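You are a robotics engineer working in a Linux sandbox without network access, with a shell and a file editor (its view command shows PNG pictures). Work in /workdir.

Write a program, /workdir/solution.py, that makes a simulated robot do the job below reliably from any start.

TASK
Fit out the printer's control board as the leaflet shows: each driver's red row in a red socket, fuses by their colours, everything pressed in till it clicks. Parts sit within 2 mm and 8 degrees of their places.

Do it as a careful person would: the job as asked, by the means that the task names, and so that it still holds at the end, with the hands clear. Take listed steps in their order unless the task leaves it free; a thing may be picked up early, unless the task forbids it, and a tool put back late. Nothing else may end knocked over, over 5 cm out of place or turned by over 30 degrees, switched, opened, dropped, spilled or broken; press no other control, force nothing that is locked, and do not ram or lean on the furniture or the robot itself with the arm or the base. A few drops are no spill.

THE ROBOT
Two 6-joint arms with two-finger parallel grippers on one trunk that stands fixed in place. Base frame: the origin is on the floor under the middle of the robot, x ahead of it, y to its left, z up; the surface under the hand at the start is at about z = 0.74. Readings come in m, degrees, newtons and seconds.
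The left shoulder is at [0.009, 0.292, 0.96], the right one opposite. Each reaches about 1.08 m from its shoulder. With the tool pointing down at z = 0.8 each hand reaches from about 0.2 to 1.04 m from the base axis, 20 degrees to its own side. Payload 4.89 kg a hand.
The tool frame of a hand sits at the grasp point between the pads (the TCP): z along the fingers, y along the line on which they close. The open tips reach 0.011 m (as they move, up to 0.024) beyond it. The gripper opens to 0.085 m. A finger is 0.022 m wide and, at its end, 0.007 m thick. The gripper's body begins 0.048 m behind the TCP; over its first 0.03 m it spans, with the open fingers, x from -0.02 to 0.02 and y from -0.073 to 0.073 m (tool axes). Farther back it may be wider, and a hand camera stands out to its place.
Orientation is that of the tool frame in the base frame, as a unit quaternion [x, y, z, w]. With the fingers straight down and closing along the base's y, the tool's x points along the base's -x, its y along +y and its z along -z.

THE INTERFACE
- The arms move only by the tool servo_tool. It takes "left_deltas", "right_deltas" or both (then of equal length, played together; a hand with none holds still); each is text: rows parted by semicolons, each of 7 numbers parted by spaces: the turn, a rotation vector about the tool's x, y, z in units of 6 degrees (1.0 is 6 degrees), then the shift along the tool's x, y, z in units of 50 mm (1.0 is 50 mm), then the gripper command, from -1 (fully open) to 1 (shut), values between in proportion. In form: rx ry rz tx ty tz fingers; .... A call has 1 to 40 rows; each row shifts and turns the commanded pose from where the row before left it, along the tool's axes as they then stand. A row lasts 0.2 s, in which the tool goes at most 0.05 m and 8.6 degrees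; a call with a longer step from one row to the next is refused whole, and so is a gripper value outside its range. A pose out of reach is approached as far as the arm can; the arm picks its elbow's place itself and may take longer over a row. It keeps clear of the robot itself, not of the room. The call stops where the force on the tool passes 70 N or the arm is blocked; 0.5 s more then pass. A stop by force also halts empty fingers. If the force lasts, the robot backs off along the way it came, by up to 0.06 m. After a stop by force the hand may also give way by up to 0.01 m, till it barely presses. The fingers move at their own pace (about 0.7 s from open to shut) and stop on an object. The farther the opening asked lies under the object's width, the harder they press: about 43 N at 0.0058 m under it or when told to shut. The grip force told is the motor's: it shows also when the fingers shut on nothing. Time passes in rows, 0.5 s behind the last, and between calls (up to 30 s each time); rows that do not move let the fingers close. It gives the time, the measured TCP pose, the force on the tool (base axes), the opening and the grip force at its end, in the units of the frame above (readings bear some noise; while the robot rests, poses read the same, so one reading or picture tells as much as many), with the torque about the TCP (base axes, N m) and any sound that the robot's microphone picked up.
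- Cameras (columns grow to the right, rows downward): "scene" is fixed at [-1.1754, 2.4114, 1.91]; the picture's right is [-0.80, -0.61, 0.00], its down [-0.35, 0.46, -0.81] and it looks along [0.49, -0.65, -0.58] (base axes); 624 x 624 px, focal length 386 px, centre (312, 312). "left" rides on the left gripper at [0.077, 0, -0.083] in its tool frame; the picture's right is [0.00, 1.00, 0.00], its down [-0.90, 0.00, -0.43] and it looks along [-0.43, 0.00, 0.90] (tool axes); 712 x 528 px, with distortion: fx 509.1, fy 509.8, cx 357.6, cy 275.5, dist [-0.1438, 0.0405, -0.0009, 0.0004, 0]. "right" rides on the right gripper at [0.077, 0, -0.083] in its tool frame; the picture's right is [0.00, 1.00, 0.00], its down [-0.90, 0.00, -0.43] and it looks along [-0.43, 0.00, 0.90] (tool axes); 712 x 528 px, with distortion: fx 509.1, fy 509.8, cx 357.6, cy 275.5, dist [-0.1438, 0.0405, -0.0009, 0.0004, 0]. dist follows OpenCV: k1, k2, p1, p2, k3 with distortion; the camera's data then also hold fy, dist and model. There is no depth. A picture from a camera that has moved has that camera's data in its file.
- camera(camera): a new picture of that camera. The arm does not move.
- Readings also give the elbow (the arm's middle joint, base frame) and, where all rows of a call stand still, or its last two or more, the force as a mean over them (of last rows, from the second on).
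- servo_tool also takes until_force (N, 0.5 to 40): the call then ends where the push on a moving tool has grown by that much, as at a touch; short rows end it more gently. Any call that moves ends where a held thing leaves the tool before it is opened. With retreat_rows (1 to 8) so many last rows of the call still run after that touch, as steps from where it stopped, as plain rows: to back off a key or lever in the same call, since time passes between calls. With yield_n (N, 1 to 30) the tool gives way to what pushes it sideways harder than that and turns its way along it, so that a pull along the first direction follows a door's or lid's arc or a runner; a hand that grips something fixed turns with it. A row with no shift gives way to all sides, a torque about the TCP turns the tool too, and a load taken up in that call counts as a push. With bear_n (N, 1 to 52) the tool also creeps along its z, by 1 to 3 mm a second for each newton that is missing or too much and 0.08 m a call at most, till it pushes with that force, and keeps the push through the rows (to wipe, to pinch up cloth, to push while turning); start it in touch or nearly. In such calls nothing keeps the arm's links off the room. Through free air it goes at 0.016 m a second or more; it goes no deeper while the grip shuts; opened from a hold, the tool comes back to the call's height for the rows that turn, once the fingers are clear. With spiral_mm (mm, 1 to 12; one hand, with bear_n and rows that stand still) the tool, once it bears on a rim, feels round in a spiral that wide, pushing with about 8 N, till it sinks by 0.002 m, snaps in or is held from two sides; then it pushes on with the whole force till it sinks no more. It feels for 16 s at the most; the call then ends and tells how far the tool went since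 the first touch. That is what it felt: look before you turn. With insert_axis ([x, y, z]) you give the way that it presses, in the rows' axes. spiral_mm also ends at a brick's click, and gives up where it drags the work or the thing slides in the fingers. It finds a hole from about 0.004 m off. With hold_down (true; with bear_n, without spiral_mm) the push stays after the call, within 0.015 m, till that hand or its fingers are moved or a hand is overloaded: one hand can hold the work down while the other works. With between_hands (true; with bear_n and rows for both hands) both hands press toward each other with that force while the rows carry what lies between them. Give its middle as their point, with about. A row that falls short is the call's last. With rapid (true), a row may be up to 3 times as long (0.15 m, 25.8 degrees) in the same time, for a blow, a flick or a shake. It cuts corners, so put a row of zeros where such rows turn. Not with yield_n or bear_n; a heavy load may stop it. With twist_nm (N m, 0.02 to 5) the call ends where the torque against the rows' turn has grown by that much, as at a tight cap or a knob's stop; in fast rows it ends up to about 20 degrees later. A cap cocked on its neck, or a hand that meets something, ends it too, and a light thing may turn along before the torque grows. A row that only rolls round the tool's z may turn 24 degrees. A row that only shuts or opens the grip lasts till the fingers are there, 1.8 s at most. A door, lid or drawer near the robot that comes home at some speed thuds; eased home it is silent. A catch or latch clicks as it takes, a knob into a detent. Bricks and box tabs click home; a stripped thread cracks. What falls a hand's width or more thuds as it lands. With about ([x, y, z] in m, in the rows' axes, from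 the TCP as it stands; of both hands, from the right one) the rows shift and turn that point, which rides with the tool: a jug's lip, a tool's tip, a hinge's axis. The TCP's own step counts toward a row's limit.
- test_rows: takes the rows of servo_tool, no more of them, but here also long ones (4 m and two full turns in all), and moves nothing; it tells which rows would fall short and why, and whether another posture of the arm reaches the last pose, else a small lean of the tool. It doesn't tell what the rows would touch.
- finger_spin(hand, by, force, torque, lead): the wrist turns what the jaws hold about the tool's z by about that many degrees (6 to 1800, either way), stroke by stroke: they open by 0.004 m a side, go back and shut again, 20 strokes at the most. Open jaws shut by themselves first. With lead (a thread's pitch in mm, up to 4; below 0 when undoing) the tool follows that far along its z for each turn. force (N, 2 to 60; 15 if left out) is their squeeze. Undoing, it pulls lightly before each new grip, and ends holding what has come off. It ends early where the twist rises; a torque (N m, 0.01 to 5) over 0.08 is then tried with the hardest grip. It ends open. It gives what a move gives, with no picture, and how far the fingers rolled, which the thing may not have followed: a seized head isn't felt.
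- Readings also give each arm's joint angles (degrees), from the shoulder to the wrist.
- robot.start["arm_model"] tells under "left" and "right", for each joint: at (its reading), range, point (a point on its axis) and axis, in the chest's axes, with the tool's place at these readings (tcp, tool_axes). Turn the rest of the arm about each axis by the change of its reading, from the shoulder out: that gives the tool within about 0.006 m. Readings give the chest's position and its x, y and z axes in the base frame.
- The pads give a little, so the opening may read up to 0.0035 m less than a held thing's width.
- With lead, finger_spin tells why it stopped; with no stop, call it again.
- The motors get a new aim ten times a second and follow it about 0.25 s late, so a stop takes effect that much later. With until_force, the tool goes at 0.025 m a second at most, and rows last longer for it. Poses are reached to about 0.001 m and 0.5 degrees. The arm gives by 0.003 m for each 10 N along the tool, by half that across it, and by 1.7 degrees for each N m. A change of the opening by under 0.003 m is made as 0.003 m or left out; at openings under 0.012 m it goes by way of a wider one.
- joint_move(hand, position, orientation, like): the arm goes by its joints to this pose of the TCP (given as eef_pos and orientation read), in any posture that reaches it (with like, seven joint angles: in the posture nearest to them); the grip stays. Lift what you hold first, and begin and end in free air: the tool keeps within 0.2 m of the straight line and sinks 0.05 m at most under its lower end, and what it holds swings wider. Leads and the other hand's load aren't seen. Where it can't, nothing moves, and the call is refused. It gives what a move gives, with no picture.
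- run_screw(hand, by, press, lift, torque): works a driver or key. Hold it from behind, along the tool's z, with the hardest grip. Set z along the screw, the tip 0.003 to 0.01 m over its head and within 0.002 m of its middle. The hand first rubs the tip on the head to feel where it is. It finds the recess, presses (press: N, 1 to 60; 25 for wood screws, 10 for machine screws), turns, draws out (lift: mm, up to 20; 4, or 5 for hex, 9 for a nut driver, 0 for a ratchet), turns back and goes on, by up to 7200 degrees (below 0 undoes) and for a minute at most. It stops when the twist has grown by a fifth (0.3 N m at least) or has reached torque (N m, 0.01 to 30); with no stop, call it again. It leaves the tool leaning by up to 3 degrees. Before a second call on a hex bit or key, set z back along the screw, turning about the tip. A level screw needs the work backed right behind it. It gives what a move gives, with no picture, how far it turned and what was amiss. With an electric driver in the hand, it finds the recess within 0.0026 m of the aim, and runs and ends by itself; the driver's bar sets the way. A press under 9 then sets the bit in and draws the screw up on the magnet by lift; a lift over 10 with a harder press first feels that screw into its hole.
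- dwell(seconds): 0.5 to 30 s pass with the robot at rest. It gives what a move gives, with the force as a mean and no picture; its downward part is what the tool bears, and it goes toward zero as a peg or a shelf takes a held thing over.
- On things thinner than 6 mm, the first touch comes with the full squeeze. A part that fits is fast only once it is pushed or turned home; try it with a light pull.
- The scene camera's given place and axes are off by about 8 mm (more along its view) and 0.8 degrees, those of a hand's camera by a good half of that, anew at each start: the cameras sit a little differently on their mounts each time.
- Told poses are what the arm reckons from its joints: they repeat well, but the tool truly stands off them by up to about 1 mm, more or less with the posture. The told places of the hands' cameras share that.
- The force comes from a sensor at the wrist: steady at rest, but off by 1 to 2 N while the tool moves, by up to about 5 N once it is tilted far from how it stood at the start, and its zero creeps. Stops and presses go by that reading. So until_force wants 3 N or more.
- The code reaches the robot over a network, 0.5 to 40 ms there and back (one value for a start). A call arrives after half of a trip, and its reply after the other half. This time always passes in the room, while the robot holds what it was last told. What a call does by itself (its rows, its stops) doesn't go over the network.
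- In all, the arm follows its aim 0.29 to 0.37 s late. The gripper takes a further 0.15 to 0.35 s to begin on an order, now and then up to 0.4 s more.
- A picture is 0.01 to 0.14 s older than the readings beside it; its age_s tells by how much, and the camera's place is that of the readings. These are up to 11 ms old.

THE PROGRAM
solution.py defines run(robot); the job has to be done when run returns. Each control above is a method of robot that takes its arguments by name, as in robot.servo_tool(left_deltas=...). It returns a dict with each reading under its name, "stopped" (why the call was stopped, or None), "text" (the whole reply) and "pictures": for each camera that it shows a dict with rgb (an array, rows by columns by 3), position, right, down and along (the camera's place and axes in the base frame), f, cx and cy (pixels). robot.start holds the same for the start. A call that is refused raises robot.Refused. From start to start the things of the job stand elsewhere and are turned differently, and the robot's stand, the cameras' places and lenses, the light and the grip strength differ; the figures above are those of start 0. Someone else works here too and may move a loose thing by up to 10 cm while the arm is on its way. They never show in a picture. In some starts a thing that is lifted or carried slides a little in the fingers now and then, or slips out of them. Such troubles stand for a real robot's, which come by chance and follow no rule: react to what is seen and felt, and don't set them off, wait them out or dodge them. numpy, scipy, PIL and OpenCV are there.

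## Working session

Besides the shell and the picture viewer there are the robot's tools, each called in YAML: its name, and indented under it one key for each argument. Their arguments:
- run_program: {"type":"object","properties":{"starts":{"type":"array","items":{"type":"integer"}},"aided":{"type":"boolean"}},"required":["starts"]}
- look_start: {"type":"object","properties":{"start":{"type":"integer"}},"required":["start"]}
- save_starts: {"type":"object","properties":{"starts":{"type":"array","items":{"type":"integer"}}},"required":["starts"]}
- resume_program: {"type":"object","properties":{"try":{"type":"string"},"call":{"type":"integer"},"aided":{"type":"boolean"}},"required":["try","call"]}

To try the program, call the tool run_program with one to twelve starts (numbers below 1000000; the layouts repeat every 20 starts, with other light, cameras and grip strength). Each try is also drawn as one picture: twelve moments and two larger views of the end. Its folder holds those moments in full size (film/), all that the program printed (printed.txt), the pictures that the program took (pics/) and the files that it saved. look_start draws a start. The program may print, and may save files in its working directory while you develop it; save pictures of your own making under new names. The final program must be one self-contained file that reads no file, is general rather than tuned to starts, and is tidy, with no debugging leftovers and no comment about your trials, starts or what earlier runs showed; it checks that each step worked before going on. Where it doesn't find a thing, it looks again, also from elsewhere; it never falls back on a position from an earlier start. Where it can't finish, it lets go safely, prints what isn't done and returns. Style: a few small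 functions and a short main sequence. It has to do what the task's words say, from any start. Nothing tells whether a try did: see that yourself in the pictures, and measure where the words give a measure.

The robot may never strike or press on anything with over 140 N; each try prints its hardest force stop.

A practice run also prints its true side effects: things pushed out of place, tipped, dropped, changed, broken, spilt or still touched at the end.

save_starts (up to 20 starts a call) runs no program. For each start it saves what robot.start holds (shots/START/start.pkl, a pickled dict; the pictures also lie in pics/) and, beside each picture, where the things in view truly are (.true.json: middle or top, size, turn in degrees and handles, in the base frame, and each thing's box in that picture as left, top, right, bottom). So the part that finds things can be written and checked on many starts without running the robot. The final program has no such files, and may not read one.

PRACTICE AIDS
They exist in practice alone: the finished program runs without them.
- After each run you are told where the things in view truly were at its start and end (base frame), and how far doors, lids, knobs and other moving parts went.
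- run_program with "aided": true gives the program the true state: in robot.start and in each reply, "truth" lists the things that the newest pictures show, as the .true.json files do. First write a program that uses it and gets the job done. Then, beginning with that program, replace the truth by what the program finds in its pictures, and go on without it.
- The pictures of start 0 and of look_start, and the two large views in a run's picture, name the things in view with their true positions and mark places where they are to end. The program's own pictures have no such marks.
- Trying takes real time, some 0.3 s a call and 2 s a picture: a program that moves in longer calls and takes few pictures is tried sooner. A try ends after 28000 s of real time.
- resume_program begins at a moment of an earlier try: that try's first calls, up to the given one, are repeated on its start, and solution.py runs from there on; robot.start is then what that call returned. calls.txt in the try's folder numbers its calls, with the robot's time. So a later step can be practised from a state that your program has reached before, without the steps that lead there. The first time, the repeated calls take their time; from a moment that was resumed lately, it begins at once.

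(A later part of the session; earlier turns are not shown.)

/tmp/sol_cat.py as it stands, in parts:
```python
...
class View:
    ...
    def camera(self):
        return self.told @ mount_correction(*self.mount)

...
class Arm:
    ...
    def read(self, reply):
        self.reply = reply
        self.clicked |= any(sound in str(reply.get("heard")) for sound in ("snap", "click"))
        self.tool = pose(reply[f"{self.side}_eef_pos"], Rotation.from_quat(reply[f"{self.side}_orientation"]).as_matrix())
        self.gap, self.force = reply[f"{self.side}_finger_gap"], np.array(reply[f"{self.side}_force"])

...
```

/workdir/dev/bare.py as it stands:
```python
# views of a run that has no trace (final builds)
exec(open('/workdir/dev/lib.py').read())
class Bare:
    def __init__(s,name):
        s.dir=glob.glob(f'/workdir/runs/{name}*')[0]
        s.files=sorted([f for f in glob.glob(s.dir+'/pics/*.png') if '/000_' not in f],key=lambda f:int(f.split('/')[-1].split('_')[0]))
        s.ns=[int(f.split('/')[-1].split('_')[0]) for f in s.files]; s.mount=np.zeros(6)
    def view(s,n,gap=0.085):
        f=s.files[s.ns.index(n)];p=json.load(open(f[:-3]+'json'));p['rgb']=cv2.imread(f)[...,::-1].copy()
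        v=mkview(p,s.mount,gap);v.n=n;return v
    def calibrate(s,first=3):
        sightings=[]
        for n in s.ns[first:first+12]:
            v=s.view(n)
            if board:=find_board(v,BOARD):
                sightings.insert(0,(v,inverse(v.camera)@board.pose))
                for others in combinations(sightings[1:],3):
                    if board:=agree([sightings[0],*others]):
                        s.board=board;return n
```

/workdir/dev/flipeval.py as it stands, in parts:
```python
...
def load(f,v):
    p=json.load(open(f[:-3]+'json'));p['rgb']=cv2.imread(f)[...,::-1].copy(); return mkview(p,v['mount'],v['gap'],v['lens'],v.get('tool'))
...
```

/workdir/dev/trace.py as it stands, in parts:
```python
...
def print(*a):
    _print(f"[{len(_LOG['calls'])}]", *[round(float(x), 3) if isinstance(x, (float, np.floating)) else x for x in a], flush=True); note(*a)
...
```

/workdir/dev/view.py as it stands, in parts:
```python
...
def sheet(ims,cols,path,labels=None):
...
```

run_program:
  starts: [110,111,112,113,114,115,116,117,118,119]

```text
start 110: the program ran to its end; ended at 1767 s after 843 calls; force stops 0; side effects: none; picture: runs/047_start110/film.png
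truly, at the start (base frame, m): control unit middle [0.835, -0.24, 0.786], turned 7.0 degrees; stepper driver middle [0.895, -0.045, 0.747], turned 56.0 degrees; stepper driver middle [0.804, 0.014, 0.747], turned -89.0 degrees; stepper driver middle [0.747, -0.064, 0.747], turned 31.0 degrees; stepper driver middle [0.887, -0.002, 0.747], turned 87.0 degrees; stepper driver middle [0.824, -0.034, 0.747], turned 31.0 degrees; red fuse middle [0.938, -0.371, 0.742], turned 154.0 degrees; blue fuse middle [0.678, -0.451, 0.742], turned 127.0 degrees; yellow fuse middle [0.934, -0.438, 0.742], turned -94.0 degrees; relay middle [0.688, -0.3, 0.748], turned 123.0 degrees; terminal plug middle [0.636, -0.291, 0.746], turned -178.0 degrees; terminal plug middle [0.644, -0.236, 0.746], turned 68.0 degrees; fan mount middle [0.665, -0.052, 0.747], turned -76.0 degrees; red tape gun middle [0.816, 0.159, 0.769], turned 10.0 degrees; shipping carton right bottom flap middle [0.7, 0.365, 0.744], turned to -0.0 degrees (shut 90.0, open 0.0); shipping carton back bottom flap middle [0.696, 0.395, 0.751], turned to 0.0 degrees (shut 90.0, open 0.0)
truly, at the end (base frame, m): control unit middle [0.835, -0.24, 0.786], turned 7.0 degrees; stepper driver middle [0.888, -0.214, 0.807], turned 7.0 degrees; stepper driver middle [0.805, -0.224, 0.807], turned 7.0 degrees; stepper driver middle [0.777, -0.227, 0.807], turned 6.0 degrees; stepper driver middle [0.86, -0.217, 0.807], turned 6.0 degrees; stepper driver middle [0.833, -0.22, 0.807], turned 6.0 degrees; red fuse middle [0.764, -0.274, 0.805], turned 7.0 degrees; blue fuse middle [0.79, -0.271, 0.805], turned 7.0 degrees; yellow fuse middle [0.816, -0.267, 0.805], turned 7.0 degrees; relay middle [0.85, -0.266, 0.81],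 turned 7.0 degrees; terminal plug middle [0.91, -0.264, 0.805], turned 6.0 degrees; terminal plug middle [0.881, -0.267, 0.805], turned 7.0 degrees; fan mount middle [0.833, -0.22, 0.833], turned -173.0 degrees; fuse rack middle [0.802, -0.37, 0.745], turned -90.0 degrees; control board leaflet middle [1.12, -0.178, 0.873], turned -93.0 degrees; shipping carton left bottom flap middle [0.7, 0.575, 0.748], turned to 0.0 degrees (shut 90.0, open 0.0)
truly, parts that move: shipping carton right bottom flap turns from 90 (shut) to 0 (open) degrees: -0 at the start, -0 to -0 on the way, -0 at the end; shipping carton back bottom flap turns from 90 (shut) to 0 (open) degrees: 0 at the start, 0 to 0 on the way, 0 at the end; shipping carton right wall turns from 90 (shut) to 0 (open) degrees: 2 at the start, 2 to 2 on the way, 2 at the end; shipping carton left bottom flap turns from 90 (shut) to 0 (open) degrees: 0 at the start, 0 to 0 on the way, 0 at the end; shipping carton back top flap turns from 90 (shut) to 0 (open) degrees: 0 at the start, 0 to 0 on the way, 0 at the end; shipping carton right top flap turns from 90 (shut) to 0 (open) degrees: -0 at the start, -0 to -0 on the way, -0 at the end; shipping carton back wall turns from 90 (shut) to 0 (open) degrees: 178 at the start, 178 to 178 on the way, 178 at the end
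All parts have clicked into their seats.

start 111: the program ran to its end; ended at 1977 s after 886 calls; force stops 1, the hardest at 70 N; side effects: none; picture: runs/047_start111/film.png
truly, at the start (base frame, m): control unit middle [0.844, -0.185, 0.786], turned -94.0 degrees; stepper driver middle [0.709, -0.046, 0.747], turned 56.0 degrees; stepper driver middle [0.773, 0.019, 0.747], turned -88.0 degrees; stepper driver middle [0.661, -0.1, 0.747], turned -170.0 degrees; stepper driver middle [0.878, 0.041, 0.747], turned -80.0 degrees; stepper driver middle [0.869, -0.021, 0.747], turned 105.0 degrees; red fuse middle [0.882, -0.4, 0.742], turned 121.0 degrees; blue fuse middle [0.7, -0.184, 0.742], turned -101.0 degrees; yellow fuse middle [0.877, -0.337, 0.743], turned 83.0 degrees; relay middle [0.948, -0.264, 0.748], turned -88.0 degrees; terminal plug middle [0.728, -0.457, 0.746], turned -76.0 degrees; terminal plug middle [0.677, -0.224, 0.746], turned 131.0 degrees; fan mount middle [0.91, -0.482, 0.747], turned -18.0 degrees; fuse rack middle [0.855, -0.366, 0.745], turned -91.0 degrees
truly, at the end (base frame, m): control unit middle [0.844, -0.185, 0.786], turned -94.0 degrees; stepper driver middle [0.866, -0.159, 0.807], turned -94.0 degrees; stepper driver middle [0.864, -0.187, 0.807], turned -94.0 degrees; stepper driver middle [0.868, -0.131, 0.807], turned -94.0 degrees; stepper driver middle [0.86, -0.243, 0.807], turned -94.0 degrees; stepper driver middle [0.862, -0.215, 0.807], turned -94.0 degrees; red fuse middle [0.825, -0.11, 0.805], turned -94.0 degrees; blue fuse middle [0.823, -0.136, 0.805], turned -94.0 degrees; yellow fuse middle [0.821, -0.162, 0.805], turned -94.0 degrees; relay middle [0.816, -0.195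, 0.81], turned 86.0 degrees; terminal plug middle [0.807, -0.255, 0.805], turned -94.0 degrees; terminal plug middle [0.809, -0.225, 0.805], turned -94.0 degrees; fan mount middle [0.864, -0.187, 0.833], turned 86.0 degrees; fuse rack middle [0.855, -0.366, 0.745], turned -91.0 degrees; red tape gun middle [0.816, 0.159, 0.769], turned 10.0 degrees; control board leaflet middle [1.119, -0.244, 0.873], turned -89.0 degrees
truly, parts that move: shipping carton left bottom flap turns from 90 (shut) to 0 (open) degrees: 0 at the start, 0 to 0 on the way, 0 at the end; shipping carton right bottom flap turns from 90 (shut) to 0 (open) degrees: -0 at the start, -0 to -0 on the way, -0 at the end; shipping carton back bottom flap turns from 90 (shut) to 0 (open) degrees: 0 at the start, 0 to 0 on the way, 0 at the end; shipping carton back wall turns from 90 (shut) to 0 (open) degrees: 178 at the start, 178 to 178 on the way, 178 at the end; shipping carton right wall turns from 90 (shut) to 0 (open) degrees: 2 at the start, 2 to 2 on the way, 2 at the end; shipping carton back top flap turns from 90 (shut) to 0 (open) degrees: 0 at the start, 0 to 0 on the way, 0 at the end; shipping carton right top flap turns from 90 (shut) to 0 (open) degrees: -0 at the start, -0 to -0 on the way, -0 at the end
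driver: the way was blocked: stopped in row 20 (right hand): the force on the tool passed its limit at 70 N (the readings are from after the stop); the commanded pose is now the measured one
driver: it is not in the fingers
All parts have clicked into their seats.

start 112: the program ran to its end; ended at 1759 s after 841 calls; force stops 0; side effects: none; picture: runs/047_start112/film.png
truly, at the start (base frame, m): control unit middle [0.867, -0.185, 0.786], turned 175.0 degrees; stepper driver middle [0.67, 0.022, 0.747], turned 38.0 degrees; stepper driver middle [0.708, -0.062, 0.747], turned -107.0 degrees; stepper driver middle [0.758, -0.028, 0.747], turned -119.0 degrees; stepper driver middle [0.97, 0.046, 0.747], turned 86.0 degrees; stepper driver middle [0.8, 0.06, 0.747], turned 50.0 degrees; red fuse middle [0.943, -0.292, 0.742], turned 12.0 degrees; blue fuse middle [0.745, -0.41, 0.742], turned 76.0 degrees; yellow fuse middle [0.812, -0.382, 0.742], turned -87.0 degrees; relay middle [0.701, -0.473, 0.748], turned -87.0 degrees; terminal plug middle [0.734, -0.378, 0.746], turned 84.0 degrees; terminal plug middle [0.797, -0.442, 0.746], turned 127.0 degrees; fan mount middle [0.682, -0.193, 0.747], turned 120.0 degrees; fuse rack middle [0.802, -0.32, 0.745], turned -90.0 degrees; red tape gun middle [0.816, 0.209, 0.769], turned 10.0 degrees
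truly, at the end (base frame, m): control unit middle [0.867, -0.185, 0.786], turned 175.0 degrees; stepper driver middle [0.921, -0.21, 0.807], turned 175.0 degrees; stepper driver middle [0.893, -0.208, 0.807], turned 174.0 degrees; stepper driver middle [0.865, -0.205, 0.807], turned 174.0 degrees; stepper driver middle [0.809, -0.2, 0.807], turned 174.0 degrees; stepper driver middle [0.837, -0.202, 0.807], turned 175.0 degrees; red fuse middle [0.943, -0.167, 0.805], turned 175.0 degrees; blue fuse middle [0.917, -0.164, 0.805], turned 175.0 degrees; yellow fuse middle [0.891, -0.162, 0.805], turned 175.0 degrees; relay middle [0.857, -0.157, 0.81], turned -5.0 degrees; terminal plug middle [0.828, -0.149, 0.805], turned 174.0 degrees; terminal plug middle [0.798, -0.146, 0.805], turned 175.0 degrees; fan mount middle [0.865, -0.205, 0.833], turned 175.0 degrees; fuse rack middle [0.802, -0.32, 0.745], turned -90.0 degrees; control board leaflet middle [1.115, -0.219, 0.873], turned -91.0 degrees; shipping carton left bottom flap middle [0.7, 0.625, 0.748], turned to 0.0 degrees (shut 90.0, open 0.0)
truly, parts that move: shipping carton left bottom flap turns from 90 (shut) to 0 (open) degrees: 0 at the start, 0 to 0 on the way, 0 at the end; shipping carton back bottom flap turns from 90 (shut) to 0 (open) degrees: 0 at the start, 0 to 0 on the way, 0 at the end; shipping carton back wall turns from 90 (shut) to 0 (open) degrees: 178 at the start, 178 to 178 on the way, 178 at the end; shipping carton back top flap turns from 90 (shut) to 0 (open) degrees: 0 at the start, 0 to 0 on the way, 0 at the end; shipping carton right bottom flap turns from 90 (shut) to 0 (open) degrees: -0 at the start, -0 to -0 on the way, -0 at the end; shipping carton right wall turns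 from 90 (shut) to 0 (open) degrees: 2 at the start, 2 to 2 on the way, 2 at the end; shipping carton right top flap turns from 90 (shut) to 0 (open) degrees: -0 at the start, -0 to -0 on the way, -0 at the end
All parts have clicked into their seats.

start 113: the program ran to its end; ended at 2245 s after 1001 calls; force stops 0; side effects: none; picture: runs/047_start113/film.png
truly, at the start (base frame, m): control unit middle [0.838, -0.191, 0.786], turned -96.0 degrees; stepper driver middle [0.721, -0.163, 0.747], turned 117.0 degrees; stepper driver middle [0.769, 0.025, 0.747], turned -45.0 degrees; stepper driver middle [0.839, -0.006, 0.747], turned 75.0 degrees; stepper driver middle [0.978, -0.056, 0.747], turned 73.0 degrees; stepper driver middle [0.922, -0.056, 0.747], turned 23.0 degrees; red fuse middle [0.86, -0.385, 0.742], turned 57.0 degrees; blue fuse middle [0.694, -0.224, 0.742], turned 7.0 degrees; yellow fuse middle [0.777, -0.374, 0.745], turned -135.0 degrees; relay middle [0.684, -0.5, 0.748], turned -93.0 degrees; terminal plug middle [0.942, -0.336, 0.746], turned 49.0 degrees; fan mount middle [0.659, -0.091, 0.747], turned -85.0 degrees; red tape gun middle [0.816, 0.159, 0.769], turned 10.0 degrees; fuse rack middle [0.739, -0.362, 0.745], turned -87.0 degrees; shipping carton right bottom flap middle [0.7, 0.365, 0.744], turned to -0.0 degrees (shut 90.0, open 0.0); shipping carton back bottom flap middle [0.696, 0.395, 0.751], turned to 0.0 degrees (shut 90.0, open 0.0)
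truly, at the end (base frame, m): control unit middle [0.838, -0.191, 0.786], turned -96.0 degrees; stepper driver middle [0.864, -0.137, 0.807], turned -97.0 degrees; stepper driver middle [0.861, -0.165, 0.807], turned -97.0 degrees; stepper driver middle [0.858, -0.193, 0.807], turned -97.0 degrees; stepper driver middle [0.851, -0.248, 0.807], turned -96.0 degrees; stepper driver middle [0.855, -0.221, 0.807], turned -96.0 degrees; red fuse middle [0.822, -0.114, 0.805], turned -96.0 degrees; blue fuse middle [0.818, -0.14, 0.805], turned -96.0 degrees; yellow fuse middle [0.816, -0.166, 0.805], turned -96.0 degrees; relay middle [0.81, -0.2, 0.81], turned -96.0 degrees; terminal plug middle [0.798, -0.258, 0.805], turned -97.0 degrees; terminal plug middle [0.801, -0.228, 0.805], turned -96.0 degrees; fan mount middle [0.858, -0.193, 0.833], turned 84.0 degrees; red tape gun middle [0.816, 0.159, 0.769], turned 10.0 degrees; fuse rack middle [0.739, -0.362, 0.745], turned -87.0 degrees; control board leaflet middle [1.107, -0.316, 0.873], turned -87.0 degrees
truly, parts that move: shipping carton right bottom flap turns from 90 (shut) to 0 (open) degrees: -0 at the start, -0 to -0 on the way, -0 at the end; shipping carton back bottom flap turns from 90 (shut) to 0 (open) degrees: 0 at the start, 0 to 0 on the way, 0 at the end; shipping carton left bottom flap turns from 90 (shut) to 0 (open) degrees: 0 at the start, 0 to 0 on the way, 0 at the end; shipping carton right wall turns from 90 (shut) to 0 (open) degrees: 2 at the start, 2 to 2 on the way, 2 at the end; shipping carton back wall turns from 90 (shut) to 0 (open) degrees: 178 at the start, 178 to 178 on the way, 178 at the end; shipping carton back top flap turns from 90 (shut) to 0 (open) degrees: 0 at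 the start, 0 to 0 on the way, 0 at the end; shipping carton right top flap turns from 90 (shut) to 0 (open) degrees: -0 at the start, -0 to -0 on the way, -0 at the end
driver: it is not in the fingers
plug: it is not in the fingers
All parts have clicked into their seats.

start 114: the program ran to its end; ended at 1613 s after 790 calls; force stops 0; side effects: none; picture: runs/047_start114/film.png
truly, at the start (base frame, m): control unit middle [0.717, 0.554, 0.786], turned -42.0 degrees; stepper driver middle [0.544, 0.59, 0.747], turned 27.0 degrees; stepper driver middle [0.488, 0.564, 0.747], turned -114.0 degrees; stepper driver middle [0.522, 0.637, 0.751], turned -71.0 degrees; stepper driver middle [0.6, 0.707, 0.747], turned -23.0 degrees; stepper driver middle [0.733, 0.68, 0.747], turned 49.0 degrees; red fuse middle [0.865, 0.407, 0.742], turned 80.0 degrees; blue fuse middle [0.846, 0.277, 0.742], turned -61.0 degrees; yellow fuse middle [0.753, 0.313, 0.742], turned 123.0 degrees; relay middle [0.542, 0.396, 0.748], turned 158.0 degrees; terminal plug middle [0.91, 0.352, 0.746], turned -129.0 degrees; terminal plug middle [0.927, 0.306, 0.746], turned 1.0 degrees; fan mount middle [0.638, 0.445, 0.747], turned -62.0 degrees; red tape gun middle [0.429, 0.795, 0.769], turned 55.0 degrees
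truly, at the end (base frame, m): control unit middle [0.717, 0.554, 0.786], turned -42.0 degrees; red fuse middle [0.645, 0.585, 0.805], turned -42.0 degrees; blue fuse middle [0.664, 0.568, 0.805], turned -42.0 degrees; yellow fuse middle [0.684, 0.551, 0.805], turned -42.0 degrees; relay middle [0.708, 0.526, 0.81], turned 139.0 degrees; terminal plug middle [0.75, 0.482, 0.805], turned -41.0 degrees; terminal plug middle [0.727, 0.502, 0.805], turned -43.0 degrees; fan mount middle [0.73, 0.569, 0.833], turned 138.0 degrees; fuse rack middle [0.793, 0.411, 0.745], turned -45.0 degrees; control board leaflet middle [0.97, 0.667, 0.873], turned -39.0 degrees; motor shaft middle [0.467, -0.77, 0.809], turned to -0.0 degrees (shut 0.0, open 360.0); double gear middle [0.537, -0.679, 0.751], turned -135.0 degrees; gearbox frame middle [0.428, -0.81, 0.8], turned -135.0 degrees; double gear middle [0.601, -0.615, 0.751], turned -135.0 degrees; output gear middle [0.601, -0.743, 0.76], turned -135.0 degrees
truly, parts that move: shipping carton back bottom flap turns from 90 (shut) to 0 (open) degrees: 0 at the start, 0 to 0 on the way, 0 at the end; shipping carton back wall turns from 90 (shut) to 0 (open) degrees: 178 at the start, 178 to 178 on the way, 178 at the end; shipping carton back top flap turns from 90 (shut) to 0 (open) degrees: 0 at the start, 0 to 0 on the way, 0 at the end; motor shaft turns from 0 (shut) to 360 (open) degrees: -0 at the start, -0 to -0 on the way, -0 at the end
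All parts have clicked into their seats.

start 115: the program ran to its end; ended at 1927 s after 843 calls; force stops 0; side effects: none; picture: runs/047_start115/film.png
truly, at the start (base frame, m): control unit middle [0.833, -0.243, 0.786], turned -111.0 degrees; stepper driver middle [0.637, -0.165, 0.747], turned -45.0 degrees; stepper driver middle [0.72, -0.051, 0.747], turned -138.0 degrees; stepper driver middle [0.69, -0.132, 0.747], turned -45.0 degrees; stepper driver middle [0.81, -0.101, 0.747], turned -116.0 degrees; stepper driver middle [0.963, -0.055, 0.747], turned 164.0 degrees; red fuse middle [0.904, -0.447, 0.742], turned 83.0 degrees; blue fuse middle [0.797, -0.401, 0.745], turned 23.0 degrees; yellow fuse middle [0.767, -0.468, 0.742], turned -113.0 degrees; relay middle [0.643, -0.486, 0.748], turned 151.0 degrees; terminal plug middle [0.968, -0.25, 0.746], turned -121.0 degrees; terminal plug middle [0.952, -0.383, 0.746], turned 138.0 degrees; fan mount middle [0.696, -0.3, 0.747], turned -93.0 degrees; fuse rack middle [0.825, -0.398, 0.745], turned -89.0 degrees; red tape gun middle [0.816, 0.109, 0.769], turned 10.0 degrees; shipping carton right bottom flap middle [0.7, 0.315, 0.744], turned to -0.0 degrees (shut 90.0, open 0.0)
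truly, at the end (base frame, m): control unit middle [0.833, -0.244, 0.786], turned -111.0 degrees; stepper driver middle [0.872, -0.199, 0.807], turned -111.0 degrees; stepper driver middle [0.852, -0.251, 0.807], turned -111.0 degrees; stepper driver middle [0.862, -0.225, 0.807], turned -111.0 degrees; stepper driver middle [0.842, -0.277, 0.807], turned -111.0 degrees; stepper driver middle [0.832, -0.303, 0.807], turned -111.0 degrees; red fuse middle [0.837, -0.166, 0.805], turned 69.0 degrees; blue fuse middle [0.828, -0.19, 0.805], turned -111.0 degrees; yellow fuse middle [0.818, -0.214, 0.805], turned -111.0 degrees; relay middle [0.804, -0.245, 0.81], turned -111.0 degrees; terminal plug middle [0.777, -0.299, 0.805], turned -112.0 degrees; terminal plug middle [0.788, -0.271, 0.805], turned -112.0 degrees; fan mount middle [0.852, -0.251, 0.833], turned 69.0 degrees; fuse rack middle [0.825, -0.398, 0.745], turned -89.0 degrees; red tape gun middle [0.816, 0.109, 0.769], turned 10.0 degrees; control board leaflet middle [1.12, -0.319, 0.873], turned -96.0 degrees
truly, parts that move: shipping carton right bottom flap turns from 90 (shut) to 0 (open) degrees: -0 at the start, -0 to -0 on the way, -0 at the end; shipping carton back bottom flap turns from 90 (shut) to 0 (open) degrees: 0 at the start, 0 to 0 on the way, 0 at the end; shipping carton left bottom flap turns from 90 (shut) to 0 (open) degrees: 0 at the start, 0 to 0 on the way, 0 at the end; shipping carton right wall turns from 90 (shut) to 0 (open) degrees: 2 at the start, 2 to 2 on the way, 2 at the end; shipping carton back top flap turns from 90 (shut) to 0 (open) degrees: 0 at the start, 0 to 0 on the way, 0 at the end; shipping carton back wall turns from 90 (shut) to 0 (open) degrees: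 178 at the start, 178 to 178 on the way, 178 at the end; shipping carton right top flap turns from 90 (shut) to 0 (open) degrees: -0 at the start, -0 to -0 on the way, -0 at the end
All parts have clicked into their seats.

start 116: the program ran to its end; ended at 1918 s after 859 calls; force stops 0; side effects: none; picture: runs/047_start116/film.png
truly, at the start (base frame, m): control unit middle [0.829, -0.26, 0.786], turned -167.0 degrees; stepper driver middle [0.687, -0.096, 0.747], turned -36.0 degrees; stepper driver middle [0.823, -0.047, 0.747], turned 62.0 degrees; stepper driver middle [0.855, -0.103, 0.747], turned 9.0 degrees; stepper driver middle [0.758, -0.024, 0.747], turned -49.0 degrees; red fuse middle [0.979, -0.516, 0.742], turned -29.0 degrees; blue fuse middle [0.769, -0.357, 0.742], turned 60.0 degrees; yellow fuse middle [0.81, -0.492, 0.742], turned 53.0 degrees; relay middle [0.93, -0.411, 0.748], turned 170.0 degrees; terminal plug middle [0.646, -0.482, 0.746], turned -68.0 degrees; terminal plug middle [0.856, -0.5, 0.746], turned -122.0 degrees; fan mount middle [0.646, -0.256, 0.747], turned 110.0 degrees; red tape gun middle [0.816, 0.109, 0.769], turned 10.0 degrees; shipping carton right bottom flap middle [0.7, 0.315, 0.744], turned to -0.0 degrees (shut 90.0, open 0.0); fuse rack middle [0.802, -0.42, 0.745], turned -90.0 degrees; shipping carton back bottom flap middle [0.696, 0.345, 0.751], turned to 0.0 degrees (shut 90.0, open 0.0)
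truly, at the end (base frame, m): control unit middle [0.829, -0.26, 0.786], turned -167.0 degrees; stepper driver middle [0.889, -0.267, 0.807], turned -167.0 degrees; stepper driver middle [0.834, -0.279, 0.807], turned -167.0 degrees; stepper driver middle [0.807, -0.286, 0.807], turned -167.0 degrees; stepper driver middle [0.861, -0.273, 0.807], turned -167.0 degrees; stepper driver middle [0.779, -0.292, 0.807], turned -168.0 degrees; red fuse middle [0.896, -0.219, 0.805], turned -167.0 degrees; blue fuse middle [0.871, -0.224, 0.805], turned -167.0 degrees; yellow fuse middle [0.845, -0.231, 0.805], turned -167.0 degrees; relay middle [0.812, -0.236, 0.81], turned 13.0 degrees; terminal plug middle [0.781, -0.238, 0.805], turned -167.0 degrees; terminal plug middle [0.752, -0.244, 0.806], turned -167.0 degrees; fan mount middle [0.834, -0.279, 0.833], turned 13.0 degrees; fuse rack middle [0.802, -0.42, 0.745], turned -90.0 degrees; control board leaflet middle [1.106, -0.283, 0.873], turned -90.0 degrees; shipping carton left bottom flap middle [0.7, 0.525, 0.748], turned to 0.0 degrees (shut 90.0, open 0.0)
truly, parts that move: shipping carton right bottom flap turns from 90 (shut) to 0 (open) degrees: -0 at the start, -0 to -0 on the way, -0 at the end; shipping carton back bottom flap turns from 90 (shut) to 0 (open) degrees: 0 at the start, 0 to 0 on the way, 0 at the end; shipping carton left bottom flap turns from 90 (shut) to 0 (open) degrees: 0 at the start, 0 to 0 on the way, 0 at the end; shipping carton right wall turns from 90 (shut) to 0 (open) degrees: 2 at the start, 2 to 2 on the way, 2 at the end; shipping carton back top flap turns from 90 (shut) to 0 (open) degrees: 0 at the start, 0 to 0 on the way, 0 at the end; shipping carton right top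 flap turns from 90 (shut) to 0 (open) degrees: -0 at the start, -0 to -0 on the way, -0 at the end; shipping carton back wall turns from 90 (shut) to 0 (open) degrees: 178 at the start, 178 to 178 on the way, 178 at the end
All parts have clicked into their seats.

start 117: the program ran to its end; ended at 1965 s after 877 calls; force stops 0; side effects: none; picture: runs/047_start117/film.png
truly, at the start (base frame, m): control unit middle [0.806, -0.123, 0.786], turned -98.0 degrees; stepper driver middle [0.763, 0.066, 0.747], turned -39.0 degrees; stepper driver middle [0.656, 0.002, 0.747], turned 142.0 degrees; stepper driver middle [0.769, 0.02, 0.747], turned -5.0 degrees; stepper driver middle [0.905, 0.089, 0.747], turned 79.0 degrees; stepper driver middle [0.916, -0.041, 0.747], turned 45.0 degrees; red fuse middle [0.914, -0.261, 0.742], turned -29.0 degrees; blue fuse middle [0.661, -0.322, 0.742], turned 67.0 degrees; yellow fuse middle [0.746, -0.374, 0.742], turned 51.0 degrees; relay middle [0.914, -0.184, 0.748], turned 70.0 degrees; terminal plug middle [0.625, -0.139, 0.746], turned -88.0 degrees; terminal plug middle [0.973, -0.45, 0.746], turned -2.0 degrees; fan mount middle [0.676, -0.15, 0.747], turned -89.0 degrees; fuse rack middle [0.802, -0.32, 0.745], turned -90.0 degrees
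truly, at the end (base frame, m): control unit middle [0.806, -0.123, 0.786], turned -98.0 degrees; stepper driver middle [0.83, -0.098, 0.807], turned -98.0 degrees; stepper driver middle [0.833, -0.07, 0.807], turned -98.0 degrees; stepper driver middle [0.826, -0.126, 0.807], turned -98.0 degrees; stepper driver middle [0.822, -0.153, 0.807], turned -98.0 degrees; stepper driver middle [0.818, -0.181, 0.807], turned -98.0 degrees; red fuse middle [0.791, -0.046, 0.805], turned 82.0 degrees; blue fuse middle [0.788, -0.072, 0.805], turned -98.0 degrees; yellow fuse middle [0.784, -0.098, 0.805], turned -98.0 degrees; relay middle [0.778, -0.131, 0.81], turned 82.0 degrees; terminal plug middle [0.768, -0.16, 0.805], turned -97.0 degrees; terminal plug middle [0.764, -0.19, 0.805], turned -98.0 degrees; fan mount middle [0.826, -0.126, 0.833], turned 82.0 degrees; red tape gun middle [0.816, 0.209, 0.769], turned 10.0 degrees; fuse rack middle [0.802, -0.32, 0.745], turned -90.0 degrees; control board leaflet middle [1.101, -0.103, 0.873], turned -88.0 degrees
truly, parts that move: shipping carton back bottom flap turns from 90 (shut) to 0 (open) degrees: 0 at the start, 0 to 0 on the way, 0 at the end; shipping carton back top flap turns from 90 (shut) to 0 (open) degrees: 0 at the start, 0 to 0 on the way, 0 at the end; shipping carton right bottom flap turns from 90 (shut) to 0 (open) degrees: -0 at the start, -0 to -0 on the way, -0 at the end; shipping carton right wall turns from 90 (shut) to 0 (open) degrees: 2 at the start, 2 to 2 on the way, 2 at the end; shipping carton right top flap turns from 90 (shut) to 0 (open) degrees: -0 at the start, -0 to -0 on the way, -0 at the end
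All parts have clicked into their seats.

start 118: the program ran to its end; ended at 1988 s after 932 calls; force stops 0; side effects: none; picture: runs/047_start118/film.png
truly, at the start (base frame, m): control unit middle [0.787, -0.265, 0.786], turned -85.0 degrees; stepper driver middle [0.661, -0.095, 0.747], turned 131.0 degrees; stepper driver middle [0.678, -0.016, 0.747], turned -154.0 degrees; stepper driver middle [0.805, -0.113, 0.751], turned -109.0 degrees; stepper driver middle [0.793, -0.026, 0.747], turned 81.0 degrees; stepper driver middle [0.728, -0.111, 0.747], turned 121.0 degrees; blue fuse middle [0.767, -0.451, 0.745], turned 58.0 degrees; yellow fuse middle [0.858, -0.475, 0.745], turned -106.0 degrees; relay middle [0.93, -0.377, 0.748], turned -154.0 degrees; terminal plug middle [0.921, -0.197, 0.746], turned 73.0 degrees; terminal plug middle [0.689, -0.461, 0.746], turned -12.0 degrees; fan mount middle [0.657, -0.301, 0.747], turned -80.0 degrees; fuse rack middle [0.848, -0.455, 0.745], turned -79.0 degrees; red tape gun middle [0.816, 0.109, 0.769], turned 10.0 degrees
truly, at the end (base frame, m): control unit middle [0.788, -0.265, 0.786], turned -85.0 degrees; stepper driver middle [0.803, -0.207, 0.807], turned -85.0 degrees; stepper driver middle [0.805, -0.235, 0.807], turned -85.0 degrees; stepper driver middle [0.812, -0.319, 0.807], turned -85.0 degrees; stepper driver middle [0.81, -0.291, 0.807], turned -85.0 degrees; stepper driver middle [0.807, -0.263, 0.807], turned -85.0 degrees; red fuse middle [0.757, -0.193, 0.805], turned -85.0 degrees; blue fuse middle [0.759, -0.219, 0.805], turned -85.0 degrees; yellow fuse middle [0.761, -0.245, 0.805], turned -85.0 degrees; relay middle [0.762, -0.279, 0.81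], turned -86.0 degrees; terminal plug middle [0.762, -0.34, 0.805], turned -85.0 degrees; terminal plug middle [0.759, -0.31, 0.805], turned -85.0 degrees; fan mount middle [0.807, -0.263, 0.833], turned -85.0 degrees; fuse rack middle [0.848, -0.456, 0.745], turned -79.0 degrees; control board leaflet middle [1.09, -0.341, 0.873], turned -90.0 degrees; shipping carton left bottom flap middle [0.7, 0.525, 0.748], turned to 0.0 degrees (shut 90.0, open 0.0)
truly, parts that move: shipping carton left bottom flap turns from 90 (shut) to 0 (open) degrees: 0 at the start, 0 to 0 on the way, 0 at the end; shipping carton back bottom flap turns from 90 (shut) to 0 (open) degrees: 0 at the start, 0 to 0 on the way, 0 at the end; shipping carton back wall turns from 90 (shut) to 0 (open) degrees: 178 at the start, 178 to 178 on the way, 178 at the end; shipping carton right bottom flap turns from 90 (shut) to 0 (open) degrees: -0 at the start, -0 to -0 on the way, -0 at the end; shipping carton right wall turns from 90 (shut) to 0 (open) degrees: 2 at the start, 2 to 2 on the way, 2 at the end; shipping carton back top flap turns from 90 (shut) to 0 (open) degrees: 0 at the start, 0 to 0 on the way, 0 at the end; shipping carton right top flap turns from 90 (shut) to 0 (open) degrees: -0 at the start, -0 to -0 on the way, -0 at the end
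driver: it is not in the fingers
red fuse: it is not in the fingers
All parts have clicked into their seats.

start 119: the program ran to its end; ended at 1940 s after 896 calls; force stops 0; side effects: none; picture: runs/047_start119/film.png
truly, at the start (base frame, m): control unit middle [0.824, -0.257, 0.786], turned -86.0 degrees; stepper driver middle [0.692, -0.131, 0.747], turned 74.0 degrees; stepper driver middle [0.685, -0.036, 0.747], turned 28.0 degrees; stepper driver middle [0.739, -0.115, 0.747], turned 111.0 degrees; stepper driver middle [0.938, -0.086, 0.747], turned -93.0 degrees; stepper driver middle [0.779, -0.075, 0.751], turned 73.0 degrees; red fuse middle [0.928, -0.352, 0.742], turned -170.0 degrees; blue fuse middle [0.83, -0.531, 0.742], turned 25.0 degrees; yellow fuse middle [0.845, -0.438, 0.745], turned -142.0 degrees; relay middle [0.708, -0.529, 0.748], turned -71.0 degrees; terminal plug middle [0.873, -0.577, 0.746], turned 16.0 degrees; terminal plug middle [0.93, -0.173, 0.746], turned -111.0 degrees; fan mount middle [0.683, -0.297, 0.747], turned 77.0 degrees; fuse rack middle [0.815, -0.446, 0.745], turned -91.0 degrees; red tape gun middle [0.816, 0.109, 0.769], turned 10.0 degrees; shipping carton right bottom flap middle [0.7, 0.315, 0.744], turned to -0.0 degrees (shut 90.0, open 0.0)
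truly, at the end (base frame, m): control unit middle [0.824, -0.257, 0.786], turned -86.0 degrees; stepper driver middle [0.842, -0.228, 0.807], turned -86.0 degrees; stepper driver middle [0.84, -0.2, 0.807], turned -86.0 degrees; stepper driver middle [0.844, -0.255, 0.807], turned -86.0 degrees; stepper driver middle [0.848, -0.311, 0.807], turned -86.0 degrees; stepper driver middle [0.846, -0.283, 0.807], turned -86.0 degrees; red fuse middle [0.794, -0.185, 0.805], turned -86.0 degrees; blue fuse middle [0.796, -0.211, 0.805], turned -86.0 degrees; yellow fuse middle [0.798, -0.237, 0.805], turned -86.0 degrees; relay middle [0.798, -0.271, 0.81], turned -86.0 degrees; terminal plug middle [0.794, -0.301, 0.805], turned -86.0 degrees; terminal plug middle [0.797, -0.331, 0.805], turned -86.0 degrees; fan mount middle [0.844, -0.255, 0.833], turned 94.0 degrees; fuse rack middle [0.815, -0.446, 0.745], turned -91.0 degrees; red tape gun middle [0.816, 0.109, 0.769], turned 10.0 degrees; control board leaflet middle [1.107, -0.305, 0.873], turned -85.0 degrees
truly, parts that move: shipping carton right bottom flap turns from 90 (shut) to 0 (open) degrees: -0 at the start, -0 to -0 on the way, -0 at the end; shipping carton back bottom flap turns from 90 (shut) to 0 (open) degrees: 0 at the start, 0 to 0 on the way, 0 at the end; shipping carton left bottom flap turns from 90 (shut) to 0 (open) degrees: 0 at the start, 0 to 0 on the way, 0 at the end; shipping carton right wall turns from 90 (shut) to 0 (open) degrees: 2 at the start, 2 to 2 on the way, 2 at the end; shipping carton back wall turns from 90 (shut) to 0 (open) degrees: 178 at the start, 178 to 178 on the way, 178 at the end; shipping carton back top flap turns from 90 (shut) to 0 (open) degrees: 0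 at the start, 0 to 0 on the way, 0 at the end; shipping carton right top flap turns from 90 (shut) to 0 (open) degrees: -0 at the start, -0 to -0 on the way, -0 at the end
plug: it is not in the fingers
plug: it is not in the fingers
All parts have clicked into their seats.
```

```bash
cd /workdir; cat runs/047_start111/printed.txt | cut -c1-200; grep -n -i "stop\|force" runs/047_start111/calls.txt | head; sed -n 1,3p runs/047_start111/calls.txt; ls runs/047_start111/film; python3 - <<'P'
exec(open('/workdir/dev/bare.py').read())
R=Bare('047_start111');print(R.ns[:90])
print(json.load(open(R.files[0][:-3]+'json')).keys())
P
```

```text
driver: the way was blocked: stopped in row 20 (right hand): the force on the tool passed its limit at 70 N (the readings are from after the stop); the commanded pose is now the measured one
driver: it is not in the fingers
All parts have clicked into their seats.
1 1.9 s servo_tool
2 2.9 s dwell
3 2.9 s camera
00_0s.png
01_55s.png
02_145s.png
03_202s.png
04_298s.png
05_473s.png
06_669s.png
07_1024s.png
08_1203s.png
09_1411s.png
10_1749s.png
11_1977s.png
[3, 9, 12, 16, 20, 25, 29, 33, 37, 40, 44, 48, 51, 55, 58, 62, 65, 69, 87, 90, 101, 105, 110, 126, 129, 133, 136, 139, 155, 159, 174, 177, 180, 183, 187, 190, 193, 196, 200, 204, 207, 210, 215, 218, 233, 237, 249, 252, 257, 272, 275, 278, 282, 285, 301, 304, 316, 319, 324, 339, 342, 346, 349, 352, 368, 371, 386, 389, 399, 402, 407, 424, 427, 430, 433, 436, 452, 455, 467, 470, 477, 492, 496, 499, 504, 507, 522, 525, 535, 538]
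dict_keys(['position', 'right', 'down', 'along', 'f', 'cx', 'cy', 'fy', 'dist', 'model', 'age_s'])
```

```bash
cd /workdir; awk '$1>=62 && $1<=185 {printf "%s:%s:%s ", $1,$2,substr($4,1,1)}' runs/047_start111/calls.txt; echo; python3 - <<'P'
exec(open('/workdir/dev/bare.py').read())
R=Bare('047_start111')
ns=[n for n in R.ns if 62<=n<=218];ims=[cv2.resize(cv2.imread(R.files[R.ns.index(n)])[...,::-1],None,fx=.36,fy=.36,interpolation=cv2.INTER_AREA) for n in ns]
sheet(ims,6,'v/111a.png',ns)
P
```

```text
62:156.4:s 63:160.7:s 64:163.7:s 65:165.3:s 66:166.3:d 67:169.1:s 68:171.8:s 69:172.8:d 70:172.8:c 71:175.1:s 72:176.2:d 73:176.2:c 74:181.1:s 75:187.3:s 76:188.8:s 77:189.8:d 78:191.0:s 79:192.6:s 80:197.5:s 81:198.6:d 82:198.6:c 83:202.1:s 84:203.2:d 85:203.2:c 86:204.7:s 87:206.6:s 88:207.9:s 89:208.9:d 90:208.9:c 91:210.3:s 92:212.6:s 93:214.1:s 94:215.5:s 95:216.9:s 96:218.3:s 97:219.7:s 98:221.4:s 99:222.4:d 100:224.2:s 101:233.8:s 102:240.8:s 103:241.8:d 104:241.8:c 105:243.9:s 106:244.9:d 107:244.9:c 108:247.2:s 109:248.2:d 110:248.2:c 111:251.8:s 112:252.9:d 113:252.9:c 114:255.2:s 115:256.2:d 116:256.2:c 117:265.4:s 118:271.9:s 119:273.1:s 120:274.1:d 121:275.3:s 122:276.9:s 123:281.9:s 124:284.9:s 125:286.1:s 126:287.1:d 127:290.0:s 128:294.2:s 129:295.3:d 130:295.3:c 131:297.6:s 132:298.6:d 133:298.6:c 134:309.4:s 135:311.6:s 136:317.9:s 137:319.3:s 138:320.3:d 139:321.5:s 140:323.1:s 141:327.6:s 142:329.2:s 143:331.7:s 144:335.8:s 145:336.8:d 146:336.8:c 147:341.7:s 148:342.7:d 149:342.7:c 150:345.2:s 151:346.2:d 152:346.3:c 153:350.8:s 154:351.9:d 155:351.9:c 156:355.4:s 157:356.4:d 158:356.5:c 159:360.1:s 160:361.1:d 161:361.2:c 162:364.7:s 163:365.7:d 164:365.8:c 165:369.3:s 166:370.3:d 167:370.4:c 168:373.7:s 169:374.7:d 170:374.7:c 171:404.2:s 172:405.3:d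 173:405.3:c 174:407.4:s 175:408.4:d 176:408.4:c 177:410.7:s 178:411.7:d 179:411.7:c 180:422.1:s 181:425.1:s 182:426.2:d 183:426.2:c 184:428.5:s 185:429.5:d 
```

View /workdir/v/111a.png

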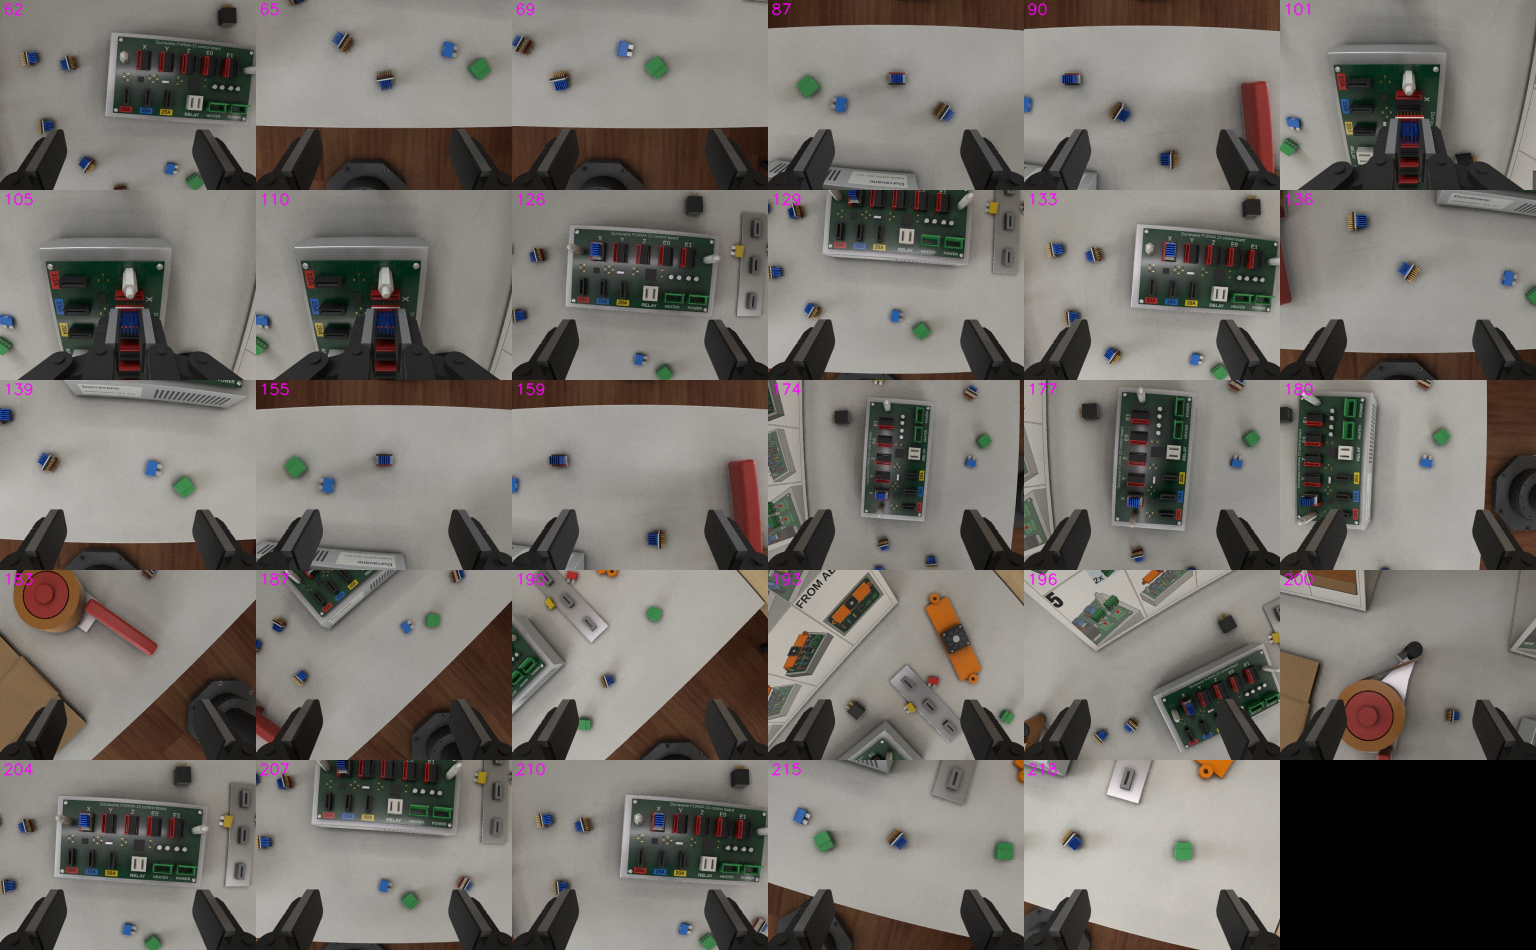

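```bash
cd /workdir; cat > solution.py <<'P'
def run(robot):
    s = robot.start
    print(s["text"][:1500])
    print([(t["name"], t["centre"]) for t in s.get("truth", [])])
    robot.camera(camera="scene"); r = robot.camera(camera="right")
    print([(t["name"], t["centre"]) for t in r.get("truth", [])])
P
```

```text
(no output)
```

resume_program:
  try: "047_start111"
  call: 141
  aided: true

```text
start 111: the program ran to its end; ended at 328 s after 2 calls; force stops 1, the hardest at 70 N; side effects: none; picture: runs/048_start111/film.png
truly, at the start (base frame, m): control unit middle [0.844, -0.185, 0.786], turned -94.0 degrees; stepper driver middle [0.709, -0.046, 0.747], turned 56.0 degrees; stepper driver middle [0.773, 0.019, 0.747], turned -88.0 degrees; stepper driver middle [0.661, -0.1, 0.747], turned -170.0 degrees; stepper driver middle [0.878, 0.041, 0.747], turned -80.0 degrees; stepper driver middle [0.869, -0.021, 0.747], turned 105.0 degrees; red fuse middle [0.882, -0.4, 0.742], turned 121.0 degrees; blue fuse middle [0.7, -0.184, 0.742], turned -101.0 degrees; yellow fuse middle [0.877, -0.337, 0.743], turned 83.0 degrees; relay middle [0.948, -0.264, 0.748], turned -88.0 degrees; terminal plug middle [0.728, -0.457, 0.746], turned -76.0 degrees; terminal plug middle [0.677, -0.224, 0.746], turned 131.0 degrees; fan mount middle [0.91, -0.482, 0.747], turned -18.0 degrees; fuse rack middle [0.855, -0.366, 0.745], turned -91.0 degrees
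truly, at the end (base frame, m): control unit middle [0.844, -0.185, 0.786], turned -94.0 degrees; stepper driver middle [0.703, -0.314, 0.747], turned -118.0 degrees; stepper driver middle [0.773, 0.019, 0.747], turned -88.0 degrees; stepper driver middle [0.868, -0.131, 0.807], turned -94.0 degrees; stepper driver middle [0.878, 0.041, 0.747], turned -80.0 degrees; stepper driver middle [0.869, -0.021, 0.747], turned 105.0 degrees; red fuse middle [0.882, -0.4, 0.742], turned 121.0 degrees; blue fuse middle [0.7, -0.184, 0.742], turned -101.0 degrees; relay middle [0.948, -0.264, 0.748], turned -88.0 degrees; terminal plug middle [0.728, -0.457, 0.746], turned -76.0 degrees; terminal plug middle [0.677, -0.224, 0.746], turned 131.0 degrees; fan mount middle [0.91, -0.482, 0.747], turned -18.0 degrees; fuse rack middle [0.855, -0.366, 0.745], turned -91.0 degrees; control board leaflet middle [1.119, -0.244, 0.873], turned -89.0 degrees; shipping carton left bottom flap middle [0.7, 0.575, 0.748], turned to 0.0 degrees (shut 90.0, open 0.0)
truly, parts that move: shipping carton left bottom flap turns from 90 (shut) to 0 (open) degrees: 0 at the start, 0 to 0 on the way, 0 at the end; shipping carton right bottom flap turns from 90 (shut) to 0 (open) degrees: -0 at the start, -0 to -0 on the way, -0 at the end; shipping carton right wall turns from 90 (shut) to 0 (open) degrees: 2 at the start, 2 to 2 on the way, 2 at the end; shipping carton back top flap turns from 90 (shut) to 0 (open) degrees: 0 at the start, 0 to 0 on the way, 0 at the end
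time_s: 327.6
left_eef_pos: [0.4667, 0.6101, 1.12]
left_orientation: [-0.216, 0.976, -0.001, 0.001]
left_force: [0.2, -0.3, 0.4]
left_wrist_torque: [0.06, 0.02, -0.01]
left_finger_gap: 0.0853
left_finger_force: 0.1
left_joint angles: [-42.5, -8.6, 0.0, 101.2, 92.7, 89.9, -17.6]
left_elbow: [0.0178, 0.372, 1.3802]
right_eef_pos: [0.7174, -0.2852, 0.7853]
right_orientation: [-0.539, 0.842, 0.0, 0.002]
right_force: [-0.1, 0.6, 1.1]
right_wrist_torque: [-0.06, 0.01, -0.01]
right_finger_gap: 0.0135
right_finger_force: 0.1
right_joint angles: [0.0, 38.9, 0.0, 93.3, 132.4, 89.8, -65.2]
right_elbow: [0.327, -0.4128, 1.2911]
right joints allow a turn about the tool's z of: [240.0, -110.0]
chest position: [-0.0003, 0.0001, 0.9599]
chest axes: [[1.0, 0.0, 0.0002], [0.0, 1.0, -0.0001], [-0.0002, 0.0001, 1.0]]
stops so far: 1, the hardest at 70 N
stopped in row 20 (right hand): the force on the tool passed its limit at 70 N (the readings are from after the stop); the commanded pose is now the measured one
[('control unit', [0.844, -0.185, 0.786]), ('stepper driver', [0.703, -0.314, 0.747]), ('stepper driver', [0.773, 0.019, 0.747]), ('stepper driver', [0.868, -0.131, 0.807]), ('stepper driver', [0.878, 0.041, 0.747]), ('stepper driver', [0.869, -0.021, 0.747]), ('red fuse', [0.882, -0.4, 0.742]), ('blue fuse', [0.7, -0.184, 0.742]), ('yellow fuse', [0.877, -0.337, 0.743]), ('relay', [0.948, -0.264, 0.748]), ('terminal plug', [0.728, -0.457, 0.746]), ('terminal plug', [0.677, -0.224, 0.746]), ('fan mount', [0.91, -0.482, 0.747]), ('fuse rack', [0.855, -0.366, 0.745]), ('control board leaflet', [1.119, -0.244, 0.873]), ('shipping carton left bottom flap', [0.7, 0.575, 0.748])]
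[('control unit', [0.844, -0.185, 0.786]), ('stepper driver', [0.703, -0.314, 0.747]), ('stepper driver', [0.773, 0.019, 0.747]), ('stepper driver', [0.868, -0.131, 0.807]), ('stepper driver', [0.878, 0.041, 0.747]), ('stepper driver', [0.869, -0.021, 0.747]), ('red fuse', [0.882, -0.4, 0.742]), ('blue fuse', [0.7, -0.184, 0.742]), ('relay', [0.948, -0.264, 0.748]), ('terminal plug', [0.728, -0.457, 0.746]), ('terminal plug', [0.677, -0.224, 0.746]), ('fan mount', [0.91, -0.482, 0.747]), ('fuse rack', [0.855, -0.366, 0.745]), ('control board leaflet', [1.119, -0.244, 0.873]), ('shipping carton left bottom flap', [0.7, 0.575, 0.748])]
```

```bash
cd /workdir; cp bak/final_048.py solution.py; ls -t runs | head -2; ls runs/$(ls -t runs | head -1)/pics | tail -5
```

```text
048_start111
047_start113
170_scene.json
170_scene.png
171_right.json
171_right.png
```

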